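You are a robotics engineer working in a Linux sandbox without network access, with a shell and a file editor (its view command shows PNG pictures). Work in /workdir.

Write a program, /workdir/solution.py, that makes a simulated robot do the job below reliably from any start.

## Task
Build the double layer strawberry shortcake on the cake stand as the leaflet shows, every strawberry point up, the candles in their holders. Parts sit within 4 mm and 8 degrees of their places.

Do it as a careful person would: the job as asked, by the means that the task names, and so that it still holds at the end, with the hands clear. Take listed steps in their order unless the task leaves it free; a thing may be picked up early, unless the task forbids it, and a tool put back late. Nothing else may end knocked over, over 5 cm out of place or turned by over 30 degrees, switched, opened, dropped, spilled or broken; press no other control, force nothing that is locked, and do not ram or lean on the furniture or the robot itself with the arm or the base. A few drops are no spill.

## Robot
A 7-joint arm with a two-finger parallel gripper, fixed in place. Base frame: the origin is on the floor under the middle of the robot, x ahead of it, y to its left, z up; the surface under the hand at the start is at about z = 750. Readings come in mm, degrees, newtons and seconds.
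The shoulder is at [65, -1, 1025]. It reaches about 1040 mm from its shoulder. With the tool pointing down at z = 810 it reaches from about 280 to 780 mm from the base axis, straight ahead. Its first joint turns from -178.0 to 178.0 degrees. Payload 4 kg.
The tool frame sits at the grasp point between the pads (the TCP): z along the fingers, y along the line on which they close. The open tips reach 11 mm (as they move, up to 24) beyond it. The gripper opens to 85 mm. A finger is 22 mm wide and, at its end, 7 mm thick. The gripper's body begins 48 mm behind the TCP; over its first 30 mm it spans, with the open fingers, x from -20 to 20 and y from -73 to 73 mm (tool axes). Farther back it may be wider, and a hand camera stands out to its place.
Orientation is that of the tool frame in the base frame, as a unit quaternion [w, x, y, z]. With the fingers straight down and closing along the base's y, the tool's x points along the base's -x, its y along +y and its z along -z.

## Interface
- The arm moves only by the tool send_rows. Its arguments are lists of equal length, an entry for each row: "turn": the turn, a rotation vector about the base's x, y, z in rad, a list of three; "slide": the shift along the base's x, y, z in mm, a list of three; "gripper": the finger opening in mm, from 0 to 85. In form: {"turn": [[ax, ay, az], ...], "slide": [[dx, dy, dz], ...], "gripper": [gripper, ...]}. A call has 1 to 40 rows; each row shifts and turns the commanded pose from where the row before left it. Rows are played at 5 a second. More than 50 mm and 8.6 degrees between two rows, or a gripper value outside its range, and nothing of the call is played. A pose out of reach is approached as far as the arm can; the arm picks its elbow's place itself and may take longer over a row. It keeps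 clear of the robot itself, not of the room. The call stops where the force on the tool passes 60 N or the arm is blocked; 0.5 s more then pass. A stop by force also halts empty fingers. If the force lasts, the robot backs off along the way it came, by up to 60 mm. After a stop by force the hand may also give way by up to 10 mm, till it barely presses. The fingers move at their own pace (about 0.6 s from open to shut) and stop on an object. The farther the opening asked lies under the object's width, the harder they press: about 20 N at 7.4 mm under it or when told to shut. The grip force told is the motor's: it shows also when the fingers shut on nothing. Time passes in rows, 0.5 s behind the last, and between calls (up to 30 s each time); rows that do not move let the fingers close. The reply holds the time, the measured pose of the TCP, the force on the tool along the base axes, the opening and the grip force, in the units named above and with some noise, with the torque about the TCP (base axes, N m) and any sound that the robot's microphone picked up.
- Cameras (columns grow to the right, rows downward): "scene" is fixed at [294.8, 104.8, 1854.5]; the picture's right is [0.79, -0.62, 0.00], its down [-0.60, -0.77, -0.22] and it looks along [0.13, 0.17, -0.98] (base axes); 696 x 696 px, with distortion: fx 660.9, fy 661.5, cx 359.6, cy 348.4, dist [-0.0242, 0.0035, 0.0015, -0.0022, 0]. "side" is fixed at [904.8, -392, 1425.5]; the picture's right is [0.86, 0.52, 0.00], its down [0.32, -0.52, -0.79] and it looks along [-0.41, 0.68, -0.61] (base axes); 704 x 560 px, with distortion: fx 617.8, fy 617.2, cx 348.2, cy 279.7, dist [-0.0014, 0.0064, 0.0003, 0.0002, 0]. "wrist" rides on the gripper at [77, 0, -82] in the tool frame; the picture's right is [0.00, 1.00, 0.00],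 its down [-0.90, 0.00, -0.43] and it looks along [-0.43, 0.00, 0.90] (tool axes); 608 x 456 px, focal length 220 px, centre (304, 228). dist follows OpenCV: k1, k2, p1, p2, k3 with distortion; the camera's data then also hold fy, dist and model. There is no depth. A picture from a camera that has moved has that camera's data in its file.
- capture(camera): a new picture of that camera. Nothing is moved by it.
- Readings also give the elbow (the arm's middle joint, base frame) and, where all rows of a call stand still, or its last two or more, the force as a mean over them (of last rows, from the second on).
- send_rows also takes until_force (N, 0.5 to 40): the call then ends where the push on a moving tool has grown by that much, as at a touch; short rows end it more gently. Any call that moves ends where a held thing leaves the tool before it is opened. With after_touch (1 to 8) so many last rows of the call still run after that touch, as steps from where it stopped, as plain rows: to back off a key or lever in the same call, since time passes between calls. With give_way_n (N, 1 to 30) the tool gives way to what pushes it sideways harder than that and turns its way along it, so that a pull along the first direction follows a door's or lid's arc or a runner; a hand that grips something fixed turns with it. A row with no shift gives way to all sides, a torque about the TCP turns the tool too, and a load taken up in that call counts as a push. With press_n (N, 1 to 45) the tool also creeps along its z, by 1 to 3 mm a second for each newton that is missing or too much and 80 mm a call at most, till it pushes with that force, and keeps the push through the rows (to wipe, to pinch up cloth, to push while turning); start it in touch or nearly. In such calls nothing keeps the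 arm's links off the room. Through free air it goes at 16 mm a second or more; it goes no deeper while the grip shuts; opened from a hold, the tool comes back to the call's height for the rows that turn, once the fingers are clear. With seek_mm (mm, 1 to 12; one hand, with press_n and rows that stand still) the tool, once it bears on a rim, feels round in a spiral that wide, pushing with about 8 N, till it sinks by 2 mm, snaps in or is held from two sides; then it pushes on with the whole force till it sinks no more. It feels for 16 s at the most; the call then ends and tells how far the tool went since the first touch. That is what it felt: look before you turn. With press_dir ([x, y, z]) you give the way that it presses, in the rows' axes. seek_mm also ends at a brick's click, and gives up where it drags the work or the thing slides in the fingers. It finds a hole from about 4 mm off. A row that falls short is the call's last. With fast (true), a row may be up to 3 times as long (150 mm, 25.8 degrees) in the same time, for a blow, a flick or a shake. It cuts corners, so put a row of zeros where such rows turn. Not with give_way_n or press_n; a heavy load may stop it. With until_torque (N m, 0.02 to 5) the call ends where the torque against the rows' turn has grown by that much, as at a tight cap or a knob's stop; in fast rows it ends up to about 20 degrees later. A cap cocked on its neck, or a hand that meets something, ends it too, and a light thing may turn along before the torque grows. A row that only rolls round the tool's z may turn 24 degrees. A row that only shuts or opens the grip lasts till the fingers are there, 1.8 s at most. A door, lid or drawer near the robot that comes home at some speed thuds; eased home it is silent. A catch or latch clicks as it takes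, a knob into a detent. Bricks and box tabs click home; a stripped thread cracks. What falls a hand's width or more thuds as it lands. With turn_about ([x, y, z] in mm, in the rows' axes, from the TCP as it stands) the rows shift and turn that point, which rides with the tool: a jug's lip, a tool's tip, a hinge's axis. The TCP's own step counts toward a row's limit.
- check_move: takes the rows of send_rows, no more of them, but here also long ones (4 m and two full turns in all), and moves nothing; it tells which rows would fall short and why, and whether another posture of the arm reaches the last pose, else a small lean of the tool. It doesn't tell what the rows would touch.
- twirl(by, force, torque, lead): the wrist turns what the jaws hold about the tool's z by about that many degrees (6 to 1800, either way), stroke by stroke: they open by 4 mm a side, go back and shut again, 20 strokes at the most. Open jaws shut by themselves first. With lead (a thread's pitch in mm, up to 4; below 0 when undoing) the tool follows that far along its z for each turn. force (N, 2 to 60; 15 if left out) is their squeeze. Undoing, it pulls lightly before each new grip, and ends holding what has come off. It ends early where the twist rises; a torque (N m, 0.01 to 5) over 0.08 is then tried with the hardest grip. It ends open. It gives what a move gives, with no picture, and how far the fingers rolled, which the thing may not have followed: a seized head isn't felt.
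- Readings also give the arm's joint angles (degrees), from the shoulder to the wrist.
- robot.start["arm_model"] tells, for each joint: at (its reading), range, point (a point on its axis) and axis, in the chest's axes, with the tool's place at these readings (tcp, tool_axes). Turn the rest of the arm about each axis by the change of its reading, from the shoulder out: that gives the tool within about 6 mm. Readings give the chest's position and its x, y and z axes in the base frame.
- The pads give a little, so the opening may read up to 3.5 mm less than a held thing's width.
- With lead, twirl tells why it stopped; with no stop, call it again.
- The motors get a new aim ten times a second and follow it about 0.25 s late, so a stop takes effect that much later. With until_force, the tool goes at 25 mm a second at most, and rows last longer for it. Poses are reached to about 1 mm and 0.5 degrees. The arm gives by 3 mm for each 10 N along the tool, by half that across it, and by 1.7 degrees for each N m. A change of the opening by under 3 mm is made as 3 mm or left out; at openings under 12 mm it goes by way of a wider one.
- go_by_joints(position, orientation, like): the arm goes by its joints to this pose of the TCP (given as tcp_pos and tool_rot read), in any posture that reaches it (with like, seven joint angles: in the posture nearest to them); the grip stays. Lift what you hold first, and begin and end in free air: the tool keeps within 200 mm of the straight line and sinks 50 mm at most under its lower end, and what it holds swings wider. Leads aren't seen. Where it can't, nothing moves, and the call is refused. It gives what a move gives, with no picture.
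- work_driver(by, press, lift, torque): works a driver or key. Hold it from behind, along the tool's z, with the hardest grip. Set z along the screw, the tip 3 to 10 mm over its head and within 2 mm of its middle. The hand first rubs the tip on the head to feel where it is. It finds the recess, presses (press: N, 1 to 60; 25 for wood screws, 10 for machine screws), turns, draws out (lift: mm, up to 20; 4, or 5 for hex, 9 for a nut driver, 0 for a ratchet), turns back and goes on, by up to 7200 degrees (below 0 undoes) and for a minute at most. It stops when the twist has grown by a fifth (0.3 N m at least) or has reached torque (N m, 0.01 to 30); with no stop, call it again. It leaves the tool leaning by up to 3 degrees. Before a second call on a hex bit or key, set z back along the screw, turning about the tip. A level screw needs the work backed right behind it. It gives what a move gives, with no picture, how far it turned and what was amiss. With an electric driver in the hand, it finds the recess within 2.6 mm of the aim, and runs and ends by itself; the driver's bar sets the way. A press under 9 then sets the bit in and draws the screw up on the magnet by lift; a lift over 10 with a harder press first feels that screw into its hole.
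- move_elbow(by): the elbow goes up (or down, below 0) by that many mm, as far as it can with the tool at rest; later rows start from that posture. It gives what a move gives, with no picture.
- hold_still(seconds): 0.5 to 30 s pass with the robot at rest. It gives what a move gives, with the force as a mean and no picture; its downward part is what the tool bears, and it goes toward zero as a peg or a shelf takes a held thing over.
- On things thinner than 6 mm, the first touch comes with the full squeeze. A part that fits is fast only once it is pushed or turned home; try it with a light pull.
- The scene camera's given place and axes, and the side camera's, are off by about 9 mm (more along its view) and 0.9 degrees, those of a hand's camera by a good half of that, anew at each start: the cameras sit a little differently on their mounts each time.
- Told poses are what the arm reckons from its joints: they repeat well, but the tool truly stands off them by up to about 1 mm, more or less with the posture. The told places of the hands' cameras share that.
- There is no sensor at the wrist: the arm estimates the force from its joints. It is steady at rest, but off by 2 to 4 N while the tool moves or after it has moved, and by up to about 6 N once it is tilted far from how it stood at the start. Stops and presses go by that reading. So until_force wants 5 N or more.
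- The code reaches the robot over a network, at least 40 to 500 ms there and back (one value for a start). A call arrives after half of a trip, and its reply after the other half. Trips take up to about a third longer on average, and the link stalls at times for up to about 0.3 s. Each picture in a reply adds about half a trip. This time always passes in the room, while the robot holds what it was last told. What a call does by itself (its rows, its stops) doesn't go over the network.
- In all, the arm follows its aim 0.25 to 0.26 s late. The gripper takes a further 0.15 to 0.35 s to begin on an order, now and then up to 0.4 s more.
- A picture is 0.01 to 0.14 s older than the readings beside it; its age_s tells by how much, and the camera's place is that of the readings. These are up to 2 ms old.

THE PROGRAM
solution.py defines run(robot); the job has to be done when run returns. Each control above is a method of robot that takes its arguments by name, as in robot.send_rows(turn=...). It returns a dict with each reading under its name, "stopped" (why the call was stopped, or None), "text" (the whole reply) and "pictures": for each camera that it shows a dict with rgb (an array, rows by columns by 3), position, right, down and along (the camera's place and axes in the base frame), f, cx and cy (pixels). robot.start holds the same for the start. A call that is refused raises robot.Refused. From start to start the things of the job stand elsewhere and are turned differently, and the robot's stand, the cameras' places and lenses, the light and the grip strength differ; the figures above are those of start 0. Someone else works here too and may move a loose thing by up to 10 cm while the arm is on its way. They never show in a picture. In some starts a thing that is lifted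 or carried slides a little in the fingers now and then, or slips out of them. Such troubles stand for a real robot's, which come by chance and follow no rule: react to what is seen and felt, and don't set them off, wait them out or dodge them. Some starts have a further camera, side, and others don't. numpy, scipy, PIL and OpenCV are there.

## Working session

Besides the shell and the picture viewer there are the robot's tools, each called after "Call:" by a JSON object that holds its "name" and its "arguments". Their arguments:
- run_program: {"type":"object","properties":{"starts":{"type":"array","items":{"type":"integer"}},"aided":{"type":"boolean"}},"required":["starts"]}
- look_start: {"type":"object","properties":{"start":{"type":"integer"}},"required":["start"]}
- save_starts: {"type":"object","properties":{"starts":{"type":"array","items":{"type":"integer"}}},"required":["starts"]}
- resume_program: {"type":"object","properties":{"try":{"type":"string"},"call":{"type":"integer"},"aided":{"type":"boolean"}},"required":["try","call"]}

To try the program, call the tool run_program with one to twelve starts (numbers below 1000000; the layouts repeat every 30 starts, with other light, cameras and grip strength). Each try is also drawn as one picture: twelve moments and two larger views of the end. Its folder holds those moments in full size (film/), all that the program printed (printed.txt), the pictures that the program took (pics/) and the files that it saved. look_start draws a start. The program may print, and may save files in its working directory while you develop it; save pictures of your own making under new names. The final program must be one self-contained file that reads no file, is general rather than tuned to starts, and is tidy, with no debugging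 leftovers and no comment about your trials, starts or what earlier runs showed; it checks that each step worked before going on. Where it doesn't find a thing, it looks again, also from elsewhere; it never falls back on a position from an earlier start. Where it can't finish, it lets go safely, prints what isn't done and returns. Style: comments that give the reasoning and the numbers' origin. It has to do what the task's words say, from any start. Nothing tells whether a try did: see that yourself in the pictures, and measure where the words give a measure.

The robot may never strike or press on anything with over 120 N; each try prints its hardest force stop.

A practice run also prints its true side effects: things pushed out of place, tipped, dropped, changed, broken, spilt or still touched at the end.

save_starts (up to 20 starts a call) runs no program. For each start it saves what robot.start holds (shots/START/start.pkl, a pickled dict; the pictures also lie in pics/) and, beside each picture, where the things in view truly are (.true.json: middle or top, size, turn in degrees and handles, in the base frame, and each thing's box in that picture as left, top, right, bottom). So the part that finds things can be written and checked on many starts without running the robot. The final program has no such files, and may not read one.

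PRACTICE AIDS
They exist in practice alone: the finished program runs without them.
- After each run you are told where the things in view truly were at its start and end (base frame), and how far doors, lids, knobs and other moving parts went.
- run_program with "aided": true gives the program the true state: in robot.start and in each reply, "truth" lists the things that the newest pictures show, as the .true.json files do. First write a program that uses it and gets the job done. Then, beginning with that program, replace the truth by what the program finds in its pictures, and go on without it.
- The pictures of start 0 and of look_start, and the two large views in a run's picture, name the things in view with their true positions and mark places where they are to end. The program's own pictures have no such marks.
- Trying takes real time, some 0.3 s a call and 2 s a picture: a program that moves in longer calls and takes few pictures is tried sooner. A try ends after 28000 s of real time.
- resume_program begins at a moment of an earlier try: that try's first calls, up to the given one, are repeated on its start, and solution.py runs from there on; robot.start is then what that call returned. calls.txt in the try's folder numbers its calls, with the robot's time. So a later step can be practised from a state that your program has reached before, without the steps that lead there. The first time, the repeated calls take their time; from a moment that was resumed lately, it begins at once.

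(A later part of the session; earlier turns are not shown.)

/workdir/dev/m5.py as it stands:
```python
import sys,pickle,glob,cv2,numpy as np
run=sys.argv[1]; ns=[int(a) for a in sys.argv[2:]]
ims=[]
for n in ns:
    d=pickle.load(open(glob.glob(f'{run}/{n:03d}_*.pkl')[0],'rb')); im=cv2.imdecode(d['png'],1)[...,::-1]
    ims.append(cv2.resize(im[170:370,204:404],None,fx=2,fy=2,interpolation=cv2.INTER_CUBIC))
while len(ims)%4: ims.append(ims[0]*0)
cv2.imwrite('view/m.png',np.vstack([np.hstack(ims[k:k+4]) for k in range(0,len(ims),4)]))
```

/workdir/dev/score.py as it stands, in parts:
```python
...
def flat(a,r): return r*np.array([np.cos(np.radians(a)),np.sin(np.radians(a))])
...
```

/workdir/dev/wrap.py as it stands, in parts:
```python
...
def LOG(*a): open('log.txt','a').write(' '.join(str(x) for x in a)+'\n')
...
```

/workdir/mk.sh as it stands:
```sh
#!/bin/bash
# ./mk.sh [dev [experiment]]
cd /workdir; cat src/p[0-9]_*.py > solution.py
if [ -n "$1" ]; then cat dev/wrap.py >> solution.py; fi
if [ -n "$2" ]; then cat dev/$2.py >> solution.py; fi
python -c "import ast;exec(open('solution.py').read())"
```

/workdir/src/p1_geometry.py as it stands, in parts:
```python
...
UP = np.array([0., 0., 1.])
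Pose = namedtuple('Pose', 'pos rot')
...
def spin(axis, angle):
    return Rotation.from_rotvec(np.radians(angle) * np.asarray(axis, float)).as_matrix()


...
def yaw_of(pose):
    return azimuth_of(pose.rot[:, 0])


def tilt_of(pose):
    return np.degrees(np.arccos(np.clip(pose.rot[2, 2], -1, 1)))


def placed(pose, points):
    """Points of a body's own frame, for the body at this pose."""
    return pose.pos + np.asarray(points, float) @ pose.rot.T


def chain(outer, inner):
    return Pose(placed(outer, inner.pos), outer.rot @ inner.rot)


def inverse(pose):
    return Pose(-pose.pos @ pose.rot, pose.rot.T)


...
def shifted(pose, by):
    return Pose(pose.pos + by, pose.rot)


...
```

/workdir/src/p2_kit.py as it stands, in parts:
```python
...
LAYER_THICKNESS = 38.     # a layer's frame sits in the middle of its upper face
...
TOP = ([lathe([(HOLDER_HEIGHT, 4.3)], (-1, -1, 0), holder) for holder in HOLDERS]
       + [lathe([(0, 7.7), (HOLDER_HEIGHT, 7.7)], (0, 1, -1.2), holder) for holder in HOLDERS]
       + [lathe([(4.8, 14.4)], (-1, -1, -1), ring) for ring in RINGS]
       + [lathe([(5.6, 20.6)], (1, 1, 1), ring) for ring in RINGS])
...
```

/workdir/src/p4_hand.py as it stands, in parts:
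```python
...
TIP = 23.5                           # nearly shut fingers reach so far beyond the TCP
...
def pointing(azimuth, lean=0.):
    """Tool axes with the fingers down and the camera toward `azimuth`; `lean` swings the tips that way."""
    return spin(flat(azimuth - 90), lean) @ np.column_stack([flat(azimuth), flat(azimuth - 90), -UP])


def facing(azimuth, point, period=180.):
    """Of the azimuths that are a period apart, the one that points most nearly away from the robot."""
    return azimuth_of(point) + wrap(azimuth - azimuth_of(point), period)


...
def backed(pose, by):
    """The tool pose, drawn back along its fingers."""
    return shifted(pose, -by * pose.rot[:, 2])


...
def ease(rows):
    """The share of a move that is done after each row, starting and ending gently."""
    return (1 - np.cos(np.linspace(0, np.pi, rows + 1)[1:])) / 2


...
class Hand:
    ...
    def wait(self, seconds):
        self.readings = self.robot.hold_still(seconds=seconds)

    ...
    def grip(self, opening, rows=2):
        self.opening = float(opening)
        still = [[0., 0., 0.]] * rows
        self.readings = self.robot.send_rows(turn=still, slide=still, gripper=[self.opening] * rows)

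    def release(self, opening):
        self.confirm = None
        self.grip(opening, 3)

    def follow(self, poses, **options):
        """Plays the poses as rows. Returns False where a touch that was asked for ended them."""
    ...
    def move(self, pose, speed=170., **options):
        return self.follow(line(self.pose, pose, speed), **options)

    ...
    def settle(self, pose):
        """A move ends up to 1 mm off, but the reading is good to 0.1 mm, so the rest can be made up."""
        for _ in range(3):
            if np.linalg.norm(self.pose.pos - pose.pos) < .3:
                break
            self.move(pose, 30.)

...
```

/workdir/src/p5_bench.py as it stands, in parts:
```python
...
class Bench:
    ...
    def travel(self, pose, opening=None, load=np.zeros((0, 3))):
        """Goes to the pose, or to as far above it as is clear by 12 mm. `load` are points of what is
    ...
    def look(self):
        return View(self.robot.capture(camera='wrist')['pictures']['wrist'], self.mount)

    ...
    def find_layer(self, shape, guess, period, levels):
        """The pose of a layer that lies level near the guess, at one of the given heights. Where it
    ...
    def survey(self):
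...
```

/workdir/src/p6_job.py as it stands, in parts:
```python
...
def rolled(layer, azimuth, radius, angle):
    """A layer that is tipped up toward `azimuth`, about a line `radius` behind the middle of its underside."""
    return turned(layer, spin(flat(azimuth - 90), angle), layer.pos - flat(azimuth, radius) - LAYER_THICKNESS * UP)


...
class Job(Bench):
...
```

```bash
cd /workdir && for r in 030_start11 032_start11 032_start7 032_start4 033_start11 033_start7 034_start11; do echo "== $r"; grep -v "^socket\|^shut" runs/$r/log.txt | head -9 | cut -c1-150; done; sed -n 1,40p dev/t34.py | cut -c1-170
```

```text
== 030_start11
12.2 1.2:12.1/0.0 2.5:12.1/0.1 3.9:12.1/0.1
12.3 1.4:12.1/0.2 2.8:12.1/0.1 4.1:12.1/0.0
12.4 1.4:12.1/0.1 2.8:12.1/0.1 4.1:12.1/0.1
12.5 1.8:12.8/0.1 3.2:12.8/0.1 4.5:12.8/0.1
12.6 1.5:12.8/0.2 2.8:12.8/0.1 4.2:12.8/0.0
12.7 1.4:12.8/0.0 2.8:12.8/0.1 4.2:12.8/0.0
12.8 1.5:12.8/0.0 2.8:12.8/0.1 4.2:12.8/0.0
12.9 1.4:12.8/0.1 2.8:12.8/0.1 4.1:12.8/0.0
13.0 1.5:12.8/0.0 2.8:12.8/0.0 4.2:12.8/0.0
== 032_start11
14.1 11.9 1.5:14.1/15.3 2.8:12.8/6.1 4.2:12.8/5.4 5.5:12.8/5.7 6.9:12.8/5.7
14.1 11.9 1.2:14.3/17.5 2.5:12.8/4.0 3.9:12.8/4.5 5.2:12.8/4.6 6.6:12.8/4.6
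14.1 11.9 1.4:14.1/17.1 2.7:12.8/7.6 4.0:12.3/6.3 5.4:12.3/6.2 6.8:12.3/24.3
14.1 11.9 1.4:12.8/4.6 2.7:12.3/2.6 4.1:12.3/2.2 5.5:12.3/2.3 6.8:12.3/2.0
15.6 10.4 1.5:12.3/12.1 2.8:11.2/7.3 4.1:11.2/5.5 5.5:10.8/5.7 6.8:10.8/5.8
16.1 9.9 1.4:12.1/17.1 2.8:10.8/6.5 4.2:10.8/7.5 5.5:10.8/6.9 6.9:10.8/7.4
15.7 10.3 1.6:12.1/12.0 3.0:11.2/7.7 4.4:10.8/7.1 5.8:10.8/6.3 7.1:10.8/6.3
16.2 9.8 1.7:12.1/17.7 3.1:10.3/2.4 4.4:9.2/42.0 5.8:10.8/2.3 7.1:10.8/1.1
17.8 8.2 1.6:9.9/17.1 3.0:8.8/3.2 4.4:9.2/5.5 5.8:9.2/5.4 7.1:9.2/6.2
== 032_start7
14.1 11.9 1.3:14.4/15.6 2.6:12.9/8.1 3.8:12.9/3.9 5.0:13.2/4.6 6.2:13.2/4.7
14.1 11.9 1.3:14.1/14.4 2.5:12.9/7.1 3.7:12.9/6.5 5.0:12.9/5.6 6.2:12.9/5.9
14.1 11.9 1.3:14.1/14.5 2.6:12.9/8.1 3.8:12.9/4.1 5.0:13.2/4.9 6.3:13.2/4.8
14.1 11.9 1.5:14.1/15.2 2.8:12.9/8.1 4.0:12.9/4.3 5.2:13.2/4.5 6.4:13.2/4.8
14.1 11.9 1.3:14.4/16.4 2.5:12.9/7.9 3.7:12.9/6.4 5.0:12.9/6.6 6.2:12.9/6.7
14.1 11.9 1.4:14.4/15.4 2.6:12.9/8.0 3.8:12.9/4.3 5.0:13.2/4.4 6.4:13.2/4.6
14.1 11.9 1.3:14.4/15.8 2.5:12.9/7.4 3.8:12.9/6.4 5.0:12.9/6.2 6.2:12.9/6.4
14.4 11.6 1.4:14.1/14.9 2.6:12.9/9.3 3.8:12.3/6.1 5.0:12.3/7.2 6.2:12.3/6.8
14.7 11.3 1.3:14.1/15.1 2.5:12.3/9.9 3.8:12.3/3.4 5.0:12.9/4.5 6.2:12.9/4.6
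== 032_start4
14.1 11.9 1.7:14.0/13.6 2.9:13.0/8.8 4.2:13.0/6.2 5.4:13.0/6.1 6.6:13.0/5.9
14.1 11.9 1.3:14.4/14.5 2.6:13.0/5.4 3.8:13.0/5.5 5.1:13.0/5.5 6.3:13.0/5.4
14.1 11.9 1.4:14.4/14.2 2.6:13.0/5.5 3.9:13.0/5.3 5.1:13.0/5.0 6.3:13.0/5.2
14.1 11.9 1.3:14.4/13.5 2.6:13.0/5.1 3.8:13.0/5.4 5.0:13.0/5.0 6.3:13.0/4.6
14.1 11.9 1.6:14.4/14.3 2.9:13.3/5.7 4.1:13.0/5.4 5.3:13.0/4.7 6.6:13.0/5.2
14.1 11.9 1.4:14.4/13.9 2.6:13.0/5.7 3.8:13.0/5.6 5.0:13.0/5.5 6.2:13.0/5.2
14.1 11.9 1.3:14.4/14.3 2.6:13.0/6.2 3.8:13.0/5.8 5.0:13.0/6.0 6.2:13.0/5.3
14.4 11.6 1.4:14.4/14.8 2.6:13.0/8.8 3.8:12.2/7.5 5.1:12.2/7.8 6.3:13.0/3.7
14.7 11.3 1.6:13.7/13.8 2.8:12.2/8.7 4.1:12.2/6.0 5.4:12.2/6.1 6.6:12.2/6.5
== 033_start11
26.0>11.8>12.1 26.0>12.1>12.1 | 1.3:14.3/17.5 12.8/3.3 13.2/3.9 13.2/4.8 13.2/4.6 13.2/3.8 13.2/4.5
26.0>11.8>12.1 26.0>12.1>12.1 | 1.4:14.1/16.7 12.8/4.1 13.2/4.6 13.2/5.1 13.2/4.0 13.2/5.0 13.2/4.5
26.0>11.8>12.1 26.0>12.1>12.1 | 1.4:14.1/16.2 12.8/3.8 13.2/4.4 13.2/4.4 13.2/4.6 13.2/5.0 13.2/4.7
26.0>11.8>12.1 26.0>12.1>12.1 | 1.7:14.1/16.6 12.8/7.4 12.8/4.2 12.8/4.6 12.8/4.6 12.8/4.7 12.8/5.1
26.0>11.8>12.1 26.0>12.1>12.1 | 1.3:14.3/17.5 12.8/7.5 12.8/5.8 13.2/3.8 12.3/2.9 12.3/2.1 12.3/2.4
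26.4>10.3>10.3 26.4>10.3>10.3 | 1.4:12.3/15.7 10.8/5.4 11.2/6.2 11.2/6.5 11.2/6.5 11.2/6.3 11.2/6.2
26.0>10.3>9.9 26.0>9.9>9.9 | 1.4:12.3/16.4 10.8/10.3 10.8/7.7 10.8/7.7 10.8/7.4 10.8/7.8 10.8/7.2
25.5>10.3>10.8 25.5>10.8>10.8 | 1.5:12.3/10.7 11.7/6.5 11.2/5.5 11.2/4.5 11.2/4.4 11.2/5.0 11.2/4.7
26.0>9.9>9.9 26.0>9.9>9.9 | 1.6:12.1/15.9 10.8/6.6 10.8/6.4 10.8/6.5 10.8/6.8 10.8/6.8 10.8/7.0
== 033_start7
26.1>11.8>12.0 26.1>12.0>12.0 | 1.3:14.4/15.0 12.9/7.2 12.9/6.1 12.9/5.7 12.9/6.8 12.9/6.7 12.9/6.3
25.5>11.8>11.7 25.5>11.7>11.7 | 1.3:14.1/15.1 12.9/5.6 12.9/5.4 12.9/5.2 12.9/5.3 12.9/5.5 12.9/5.1
25.5>11.8>11.7 25.5>11.7>11.7 | 1.4:14.4/16.3 12.9/5.3 12.9/5.3 12.9/5.2 12.9/5.7 12.9/5.4 12.9/5.7
25.5>11.8>11.7 25.5>11.7>11.7 | 1.3:14.4/15.6 12.9/5.9 12.9/5.5 12.9/6.1 12.9/6.7 12.9/5.8 12.9/5.8
25.5>11.8>11.7 25.5>11.7>11.7 | 1.3:14.1/14.7 12.9/5.6 12.9/6.0 12.9/5.8 12.9/6.0 12.9/6.0 12.9/6.6
25.5>11.8>11.7 25.5>11.7>11.7 | 1.4:14.1/14.8 12.9/5.9 12.9/5.1 12.9/5.7 12.9/5.7 12.9/5.7 12.9/5.6
25.5>11.8>11.7 25.5>11.7>11.7 | 2.1:13.2/11.6 12.9/5.5 12.9/5.6 12.9/6.5 12.9/5.8 12.9/5.2 12.9/5.6
25.5>11.8>11.7 25.5>11.7>11.7 | 1.3:14.1/15.4 12.9/5.9 12.9/5.3 12.9/5.6 12.9/5.6 12.9/6.0 12.9/6.1
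25.5>11.8>11.7 25.5>11.7>11.7 | 1.3:14.4/16.1 12.9/10.1 12.9/6.1 12.9/5.8 12.9/5.7 12.9/5.5 12.9/6.4
== 034_start11
12.1/0.1 12.2>12.1/0.2 12.6>12.1/0.0 13.0>12.1/0.0 13.4>12.1/0.1 13.8>12.1/0.1 14.2>14.7/0.0 14.6>14.7/0.0 15.0>14.7/0.0 15.4>14.7/0.2
11.8 1.2 12.1/0.1 12.1/0.1 1.0
11.8 1.6 12.1/0.1 12.1/0.2 1.0
11.8 2.0 12.1/0.0 14.7/0.0 1.6
25.8 1.2 26.0/0.1 26.0/0.0 1.1
25.8 1.6 26.0/0.0 26.0/0.0 1.1
25.8 -0.8 26.0/0.0 26.0/0.1 1.0
25.8 -1.2 26.0/0.1 26.0/0.1 1.0
25.8 -1.6 26.0/0.0 26.0/0.1 1.1
def run(robot):
    H=Hand(robot); T=robot.start['truth']; S=np.array(find(T,'stand')['centre']); board=762.; kit=find(T,'stand')['yaw']
    R=pointing(azim(S),5); p=at(S,1000)-R@CAM-flat(azim(S),60)
    q=Rotation.from_matrix(R).as_quat(); H.state=robot.go_by_joints(position=p.tolist(),orientation=[q[3],*q[:3]],like=[azim(S),20,0,90,0,70,0])
    H.grip(0,4); print('shut',H.wf); t=find(T,'top'); U=np.array(t['centre'])
    def rows(gs): H.opening=gs[-1]; H.state=robot.send_rows(turn=[[0,0,0]]*len(gs),slide=[[0,0,0]]*len(gs),gripper=gs); H.stop='!' if H.state['stopped'] else ''
    for g in (11.8,):
        H.grip(26,1); H.grip(g,1); o=[H.wf]
        for d in np.arange(.4,3.7,.4): H.grip(g+d,1); o.append(f'{g+d:.1f}>{H.wf}')
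        print(*o)
    for g,d in ((11.8,1.2),(11.8,1.6),(11.8,2.),(25.8,1.2),(25.8,1.6),(25.8,-.8),(25.8,-1.2),(25.8,-1.6)):
        H.grip(g+14,1); H.grip(g,1); a=H.wf; t0=H.state['time']; H.grip(g+d,1); print(g,d,a,H.wf,round(H.state['time']-t0,1))
    az=t['yaw']+90; R=pointing(az,12); H.opening=26.
    p=at(U+flat(az,27+1.5),board+68+11*np.sin(np.radians(12)))-R[:,2]*24
    H.travel(p+20*UP,R,900); H.move(p,R,speed=50); H.move(p,R); dent=0; base=None
    for k in range(20):
        g=round(11.8-dent,1); H.grip(26,1); H.wait(5); t0=H.state['time']; rows([g,g+1.2])
        o=[g,f"{H.state['time']-t0:.1f}:"+H.wf+H.stop]; F=[]
        for i in range(6):
            H.wait(.5); o.append(H.wf); F.append(H.state['grip_force'])
        print(*o); w,F=H.state['width'],np.mean(F[-2:])
        if base is None: base=min(max(w+F/3.6,14.4),14.9)
        if base-(w+F/3.6)>.7: dent=base-(w+F/3.6)
    H.grip(26,1)
```

```bash
cd /workdir && cat > dev/e8.py <<'E'
def experiment(robot):
    try: exp2(robot)
    except Exception: LOG(traceback.format_exc())
def exp2(robot):
    job=Job(robot); hand=job.hand; job.survey()
    job.top=job.find_layer(TOP,job.top,120,[job.tins[1][2]+LAYER_THICKNESS])
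    azimuth=facing(yaw_of(job.top)+30,job.top.pos,120); own=azimuth-yaw_of(job.top); rot=pointing(own,8)
    grasp=Pose(flat(own,14.5)+3.4*UP-TIP*rot[:,2],rot)
    job.travel(shifted(chain(job.top,grasp),25*UP),9.); start=job.top; job.look()
    hand.move(chain(start,grasp),50.); hand.settle(chain(start,grasp))
    def see(tag):
        job.look(); T=[t for t in PROXY.truth if 'top' in t['name']]; exp=chain(hand.pose,inverse(grasp))
        o=f"{(np.array(T[0]['centre'])-placed(exp,-12*UP))@exp.rot@spin(UP,own)} tilt {T[0]['tilt']} vs {tilt_of(exp):.0f} yaw {T[0]['yaw']}" if T else ''
        LOG('HANG',tag,f"w{hand.width}/{hand.squeeze}",hand.readings['force'],o)
    for order in (15.,16.5,18.,19.,20.):
        o=[]; hand.grip(order,1); o.append(f'{hand.width}/{hand.squeeze}')
        for k in range(8):
            hand.wait(.5); o.append(f'{hand.width}/{hand.squeeze}')
        LOG('PINCH',order,' '.join(o)); see('spread')
        if order>17:
            path=[chain(rolled(start,azimuth,62,8*s),grasp) for s in ease(10)]
            hand.follow(path); see('rolled'); hand.follow(path[::-1]+[chain(start,grasp)])
        hand.release(9); hand.wait(2.)
    hand.move(backed(hand.pose,30),60.)
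    job.find_layer(TOP,job.top,120,[job.tins[1][2]+LAYER_THICKNESS])
E
./mk.sh dev e8
```

```text
(no output)
```

Call:
{"name": "run_program", "arguments": {"starts": [11,5], "aided": true}}

```text
start 11: the program ran to its end; ended at 213 s after 105 calls; force stops 0; side effects: none; picture: runs/059_start11/film.png
truly, at the start (base frame, mm): cake stand middle [547.0, 365.0, 777.0], turned -45.0 degrees; bottom sponge layer middle [363.0, 584.0, 825.0], turned -35.0 degrees; top sponge layer middle [767.0, 181.0, 816.0], turned -35.0 degrees; hulled strawberry middle [298.0, 349.0, 777.0], turned -45.0 degrees; hulled strawberry middle [319.0, 421.0, 777.0], turned 2.0 degrees; hulled strawberry middle [244.0, 397.0, 777.0], turned 49.0 degrees; hulled strawberry middle [268.0, 471.0, 777.0], turned 96.0 degrees; hulled strawberry middle [197.0, 451.0, 777.0], turned 143.0 degrees; hulled strawberry middle [212.0, 518.0, 777.0], turned -170.0 degrees; hulled strawberry middle [148.0, 504.0, 777.0], turned -123.0 degrees; hulled strawberry middle [530.0, 114.0, 777.0], turned -76.0 degrees; hulled strawberry middle [600.0, 133.0, 777.0], turned -29.0 degrees; hulled strawberry middle [585.0, 67.0, 777.0], turned 18.0 degrees; hulled strawberry middle [650.0, 81.0, 777.0], turned 65.0 degrees; hulled strawberry middle [633.0, 14.0, 777.0], turned 112.0 degrees; hulled strawberry middle [705.0, 34.0, 777.0], turned 159.0 degrees
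truly, at the end (base frame, mm): cake stand middle [547.0, 365.0, 777.0], turned -45.0 degrees; bottom sponge layer middle [363.0, 584.0, 825.0], turned -35.0 degrees; top sponge layer middle [760.0, 181.0, 815.0], turned -34.0 degrees; hulled strawberry middle [298.0, 349.0, 777.0], turned -45.0 degrees; hulled strawberry middle [319.0, 421.0, 777.0], turned 2.0 degrees; hulled strawberry middle [244.0, 397.0, 777.0], turned 49.0 degrees; hulled strawberry middle [268.0, 471.0, 777.0], turned 96.0 degrees; hulled strawberry middle [197.0, 451.0, 777.0], turned 143.0 degrees; hulled strawberry middle [213.0, 518.0, 777.0], turned -170.0 degrees; hulled strawberry middle [148.0, 504.0, 777.0], turned -123.0 degrees; hulled strawberry middle [530.0, 114.0, 777.0], turned -76.0 degrees; hulled strawberry middle [600.0, 133.0, 777.0], turned -29.0 degrees; hulled strawberry middle [585.0, 67.0, 777.0], turned 18.0 degrees; hulled strawberry middle [650.0, 81.0, 777.0], turned 65.0 degrees; hulled strawberry middle [633.0, 14.0, 777.0], turned 112.0 degrees; hulled strawberry middle [705.0, 34.0, 777.0], turned 159.0 degrees

start 5: the program ran to its end; ended at 194 s after 105 calls; force stops 0; side effects: none; picture: runs/059_start5/film.png
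truly, at the start (base frame, mm): cake stand middle [539.0, 379.0, 777.0], turned -45.0 degrees; bottom sponge layer middle [355.0, 598.0, 825.0], turned -35.0 degrees; top sponge layer middle [758.0, 195.0, 816.0], turned -35.0 degrees; hulled strawberry middle [289.0, 363.0, 777.0], turned -45.0 degrees; hulled strawberry middle [311.0, 435.0, 777.0], turned 2.0 degrees; hulled strawberry middle [236.0, 411.0, 777.0], turned 49.0 degrees; hulled strawberry middle [259.0, 485.0, 777.0], turned 96.0 degrees; hulled strawberry middle [188.0, 465.0, 777.0], turned 143.0 degrees; hulled strawberry middle [204.0, 532.0, 777.0], turned -170.0 degrees; hulled strawberry middle [139.0, 518.0, 777.0], turned -123.0 degrees; hulled strawberry middle [521.0, 128.0, 777.0], turned -76.0 degrees; hulled strawberry middle [591.0, 147.0, 777.0], turned -29.0 degrees; hulled strawberry middle [576.0, 81.0, 777.0], turned 18.0 degrees; hulled strawberry middle [641.0, 95.0, 777.0], turned 65.0 degrees; hulled strawberry middle [625.0, 28.0, 777.0], turned 112.0 degrees; hulled strawberry middle [696.0, 48.0, 777.0], turned 159.0 degrees
truly, at the end (base frame, mm): cake stand middle [539.0, 379.0, 777.0], turned -45.0 degrees; bottom sponge layer middle [355.0, 598.0, 825.0], turned -35.0 degrees; top sponge layer middle [752.0, 195.0, 816.0], turned -34.0 degrees; hulled strawberry middle [289.0, 363.0, 777.0], turned -45.0 degrees; hulled strawberry middle [311.0, 435.0, 777.0], turned 2.0 degrees; hulled strawberry middle [236.0, 411.0, 777.0], turned 49.0 degrees; hulled strawberry middle [259.0, 485.0, 777.0], turned 96.0 degrees; hulled strawberry middle [188.0, 465.0, 777.0], turned 143.0 degrees; hulled strawberry middle [204.0, 532.0, 777.0], turned -170.0 degrees; hulled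 strawberry middle [140.0, 518.0, 777.0], turned -123.0 degrees; hulled strawberry middle [521.0, 128.0, 777.0], turned -76.0 degrees; hulled strawberry middle [591.0, 147.0, 777.0], turned -29.0 degrees; hulled strawberry middle [576.0, 81.0, 777.0], turned 18.0 degrees; hulled strawberry middle [641.0, 95.0, 777.0], turned 65.0 degrees; hulled strawberry middle [625.0, 28.0, 777.0], turned 112.0 degrees; hulled strawberry middle [696.0, 48.0, 777.0], turned 159.0 degrees
```

```bash
cd /workdir && for s in 11 5; do echo == $s; grep -E "PINCH|HANG|Error|Trouble|STOP e" runs/059_start$s/log.txt | cut -c1-190; done; python dev/m5.py runs/059_start11 12 13 15 19
```

```text
== 11
PINCH 15.0 15.2/0.1 15.2/0.1 15.2/0.0 14.7/0.0 14.7/0.0 14.7/0.0 14.7/0.0 14.7/0.0 14.7/0.1
HANG spread w14.7/0.1 [-1.4, -1.3, 6.1] [-1.2  0.2 -4.5] tilt 0 vs 0 yaw -35.0
PINCH 16.5 16.7/0.0 16.7/0.1 16.7/0.1 16.7/0.0 16.7/0.0 16.7/0.0 16.7/0.1 16.7/0.1 16.7/0.0
HANG spread w16.7/0.0 [-0.1, 0.9, 5.1] [ 0.8  0.  -4.1] tilt 0 vs 0 yaw -35.0
PINCH 18.0 17.6/0.0 17.6/0.1 17.6/0.1 17.6/0.0 17.6/0.0 17.6/0.1 17.6/0.1 17.6/0.3 17.6/0.0
HANG spread w17.6/0.0 [0.5, 0.8, 5.1] [ 0.7 -0.4 -4.4] tilt 0 vs 0 yaw -35.0
HANG rolled w17.6/0.1 [1.5, 2.6, 3.2] [ 5.9  0.2 -2.9] tilt 0 vs 7 yaw -35.0
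PINCH 19.0 19.1/0.0 19.1/0.1 19.1/0.1 19.1/0.0 18.5/0.0 18.5/0.1 18.5/0.1 18.5/0.0 18.5/0.1
HANG spread w18.5/0.1 [-1.0, 0.2, 6.3] [ 0.8 -0.6 -4.7] tilt 0 vs 0 yaw -35.0
HANG rolled w18.5/0.0 [-0.6, 0.0, 0.8] [-1.  -0.1 -7.7] tilt 0 vs 8 yaw -35.0
PINCH 20.0 20.0/0.1 20.0/0.1 20.0/0.0 20.0/0.0 20.0/0.1 20.0/0.1 20.0/0.1 20.0/0.0 20.0/0.1
HANG spread w20.0/0.1 [0.3, 0.7, 5.2] [-3.  -0.8 -4.8] tilt 0 vs 0 yaw -34.0
HANG rolled w20.0/0.1 [-0.2, -0.4, -1.2] [-4.4 -0.8 -5.6] tilt 0 vs 8 yaw -34.0
== 5
PINCH 15.0 14.7/0.0 14.7/0.1 14.7/0.0 14.7/0.0 14.7/0.0 14.7/0.1 14.7/0.1 14.4/0.1 14.4/0.1
HANG spread w14.4/0.1 [-0.3, -0.3, 2.1] [ 0.8  0.9 -3.6] tilt 0 vs 0 yaw -35.0
PINCH 16.5 17.1/0.0 17.1/0.1 16.8/0.0 16.8/0.1 16.8/0.0 16.8/0.0 16.8/0.1 16.8/0.1 16.8/0.0
HANG spread w16.8/0.0 [0.5, -0.4, 2.3] [ 0.9  0.5 -3.1] tilt 0 vs 0 yaw -35.0
PINCH 18.0 19.2/0.0 19.2/0.0 19.2/0.1 19.2/0.0 19.2/0.0 18.9/0.0 18.3/0.0 18.3/0.0 18.3/0.0
HANG spread w18.3/0.0 [-2.2, -0.4, -0.1] [ 2.   0.  -2.1] tilt 0 vs 0 yaw -35.0
HANG rolled w17.7/0.1 [-0.3, -0.9, -0.4] [ 8.5  0.  -3.7] tilt 0 vs 7 yaw -35.0
PINCH 19.0 18.9/0.1 18.3/0.0 18.9/0.0 18.9/0.1 18.9/0.0 18.9/0.1 18.9/0.1 18.9/0.1 18.9/0.1
HANG spread w18.9/0.1 [0.4, -0.5, 3.1] [ 2.   1.4 -2.9] tilt 0 vs 0 yaw -35.0
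HANG rolled w18.3/0.0 [-0.4, -0.9, -5.6] [ 2.6  0.6 -5.4] tilt 0 vs 8 yaw -35.0
PINCH 20.0 20.1/0.0 20.1/0.0 20.1/0.1 20.1/0.0 20.1/0.1 20.1/0.0 20.1/0.0 20.1/0.1 20.1/0.0
HANG spread w20.1/0.0 [-0.3, 0.0, 4.2] [-1.   0.3 -5. ] tilt 0 vs 0 yaw -34.0
HANG rolled w19.5/0.1 [-0.8, -0.4, -2.8] [-2.7  0.7 -4.9] tilt 0 vs 8 yaw -35.0
```

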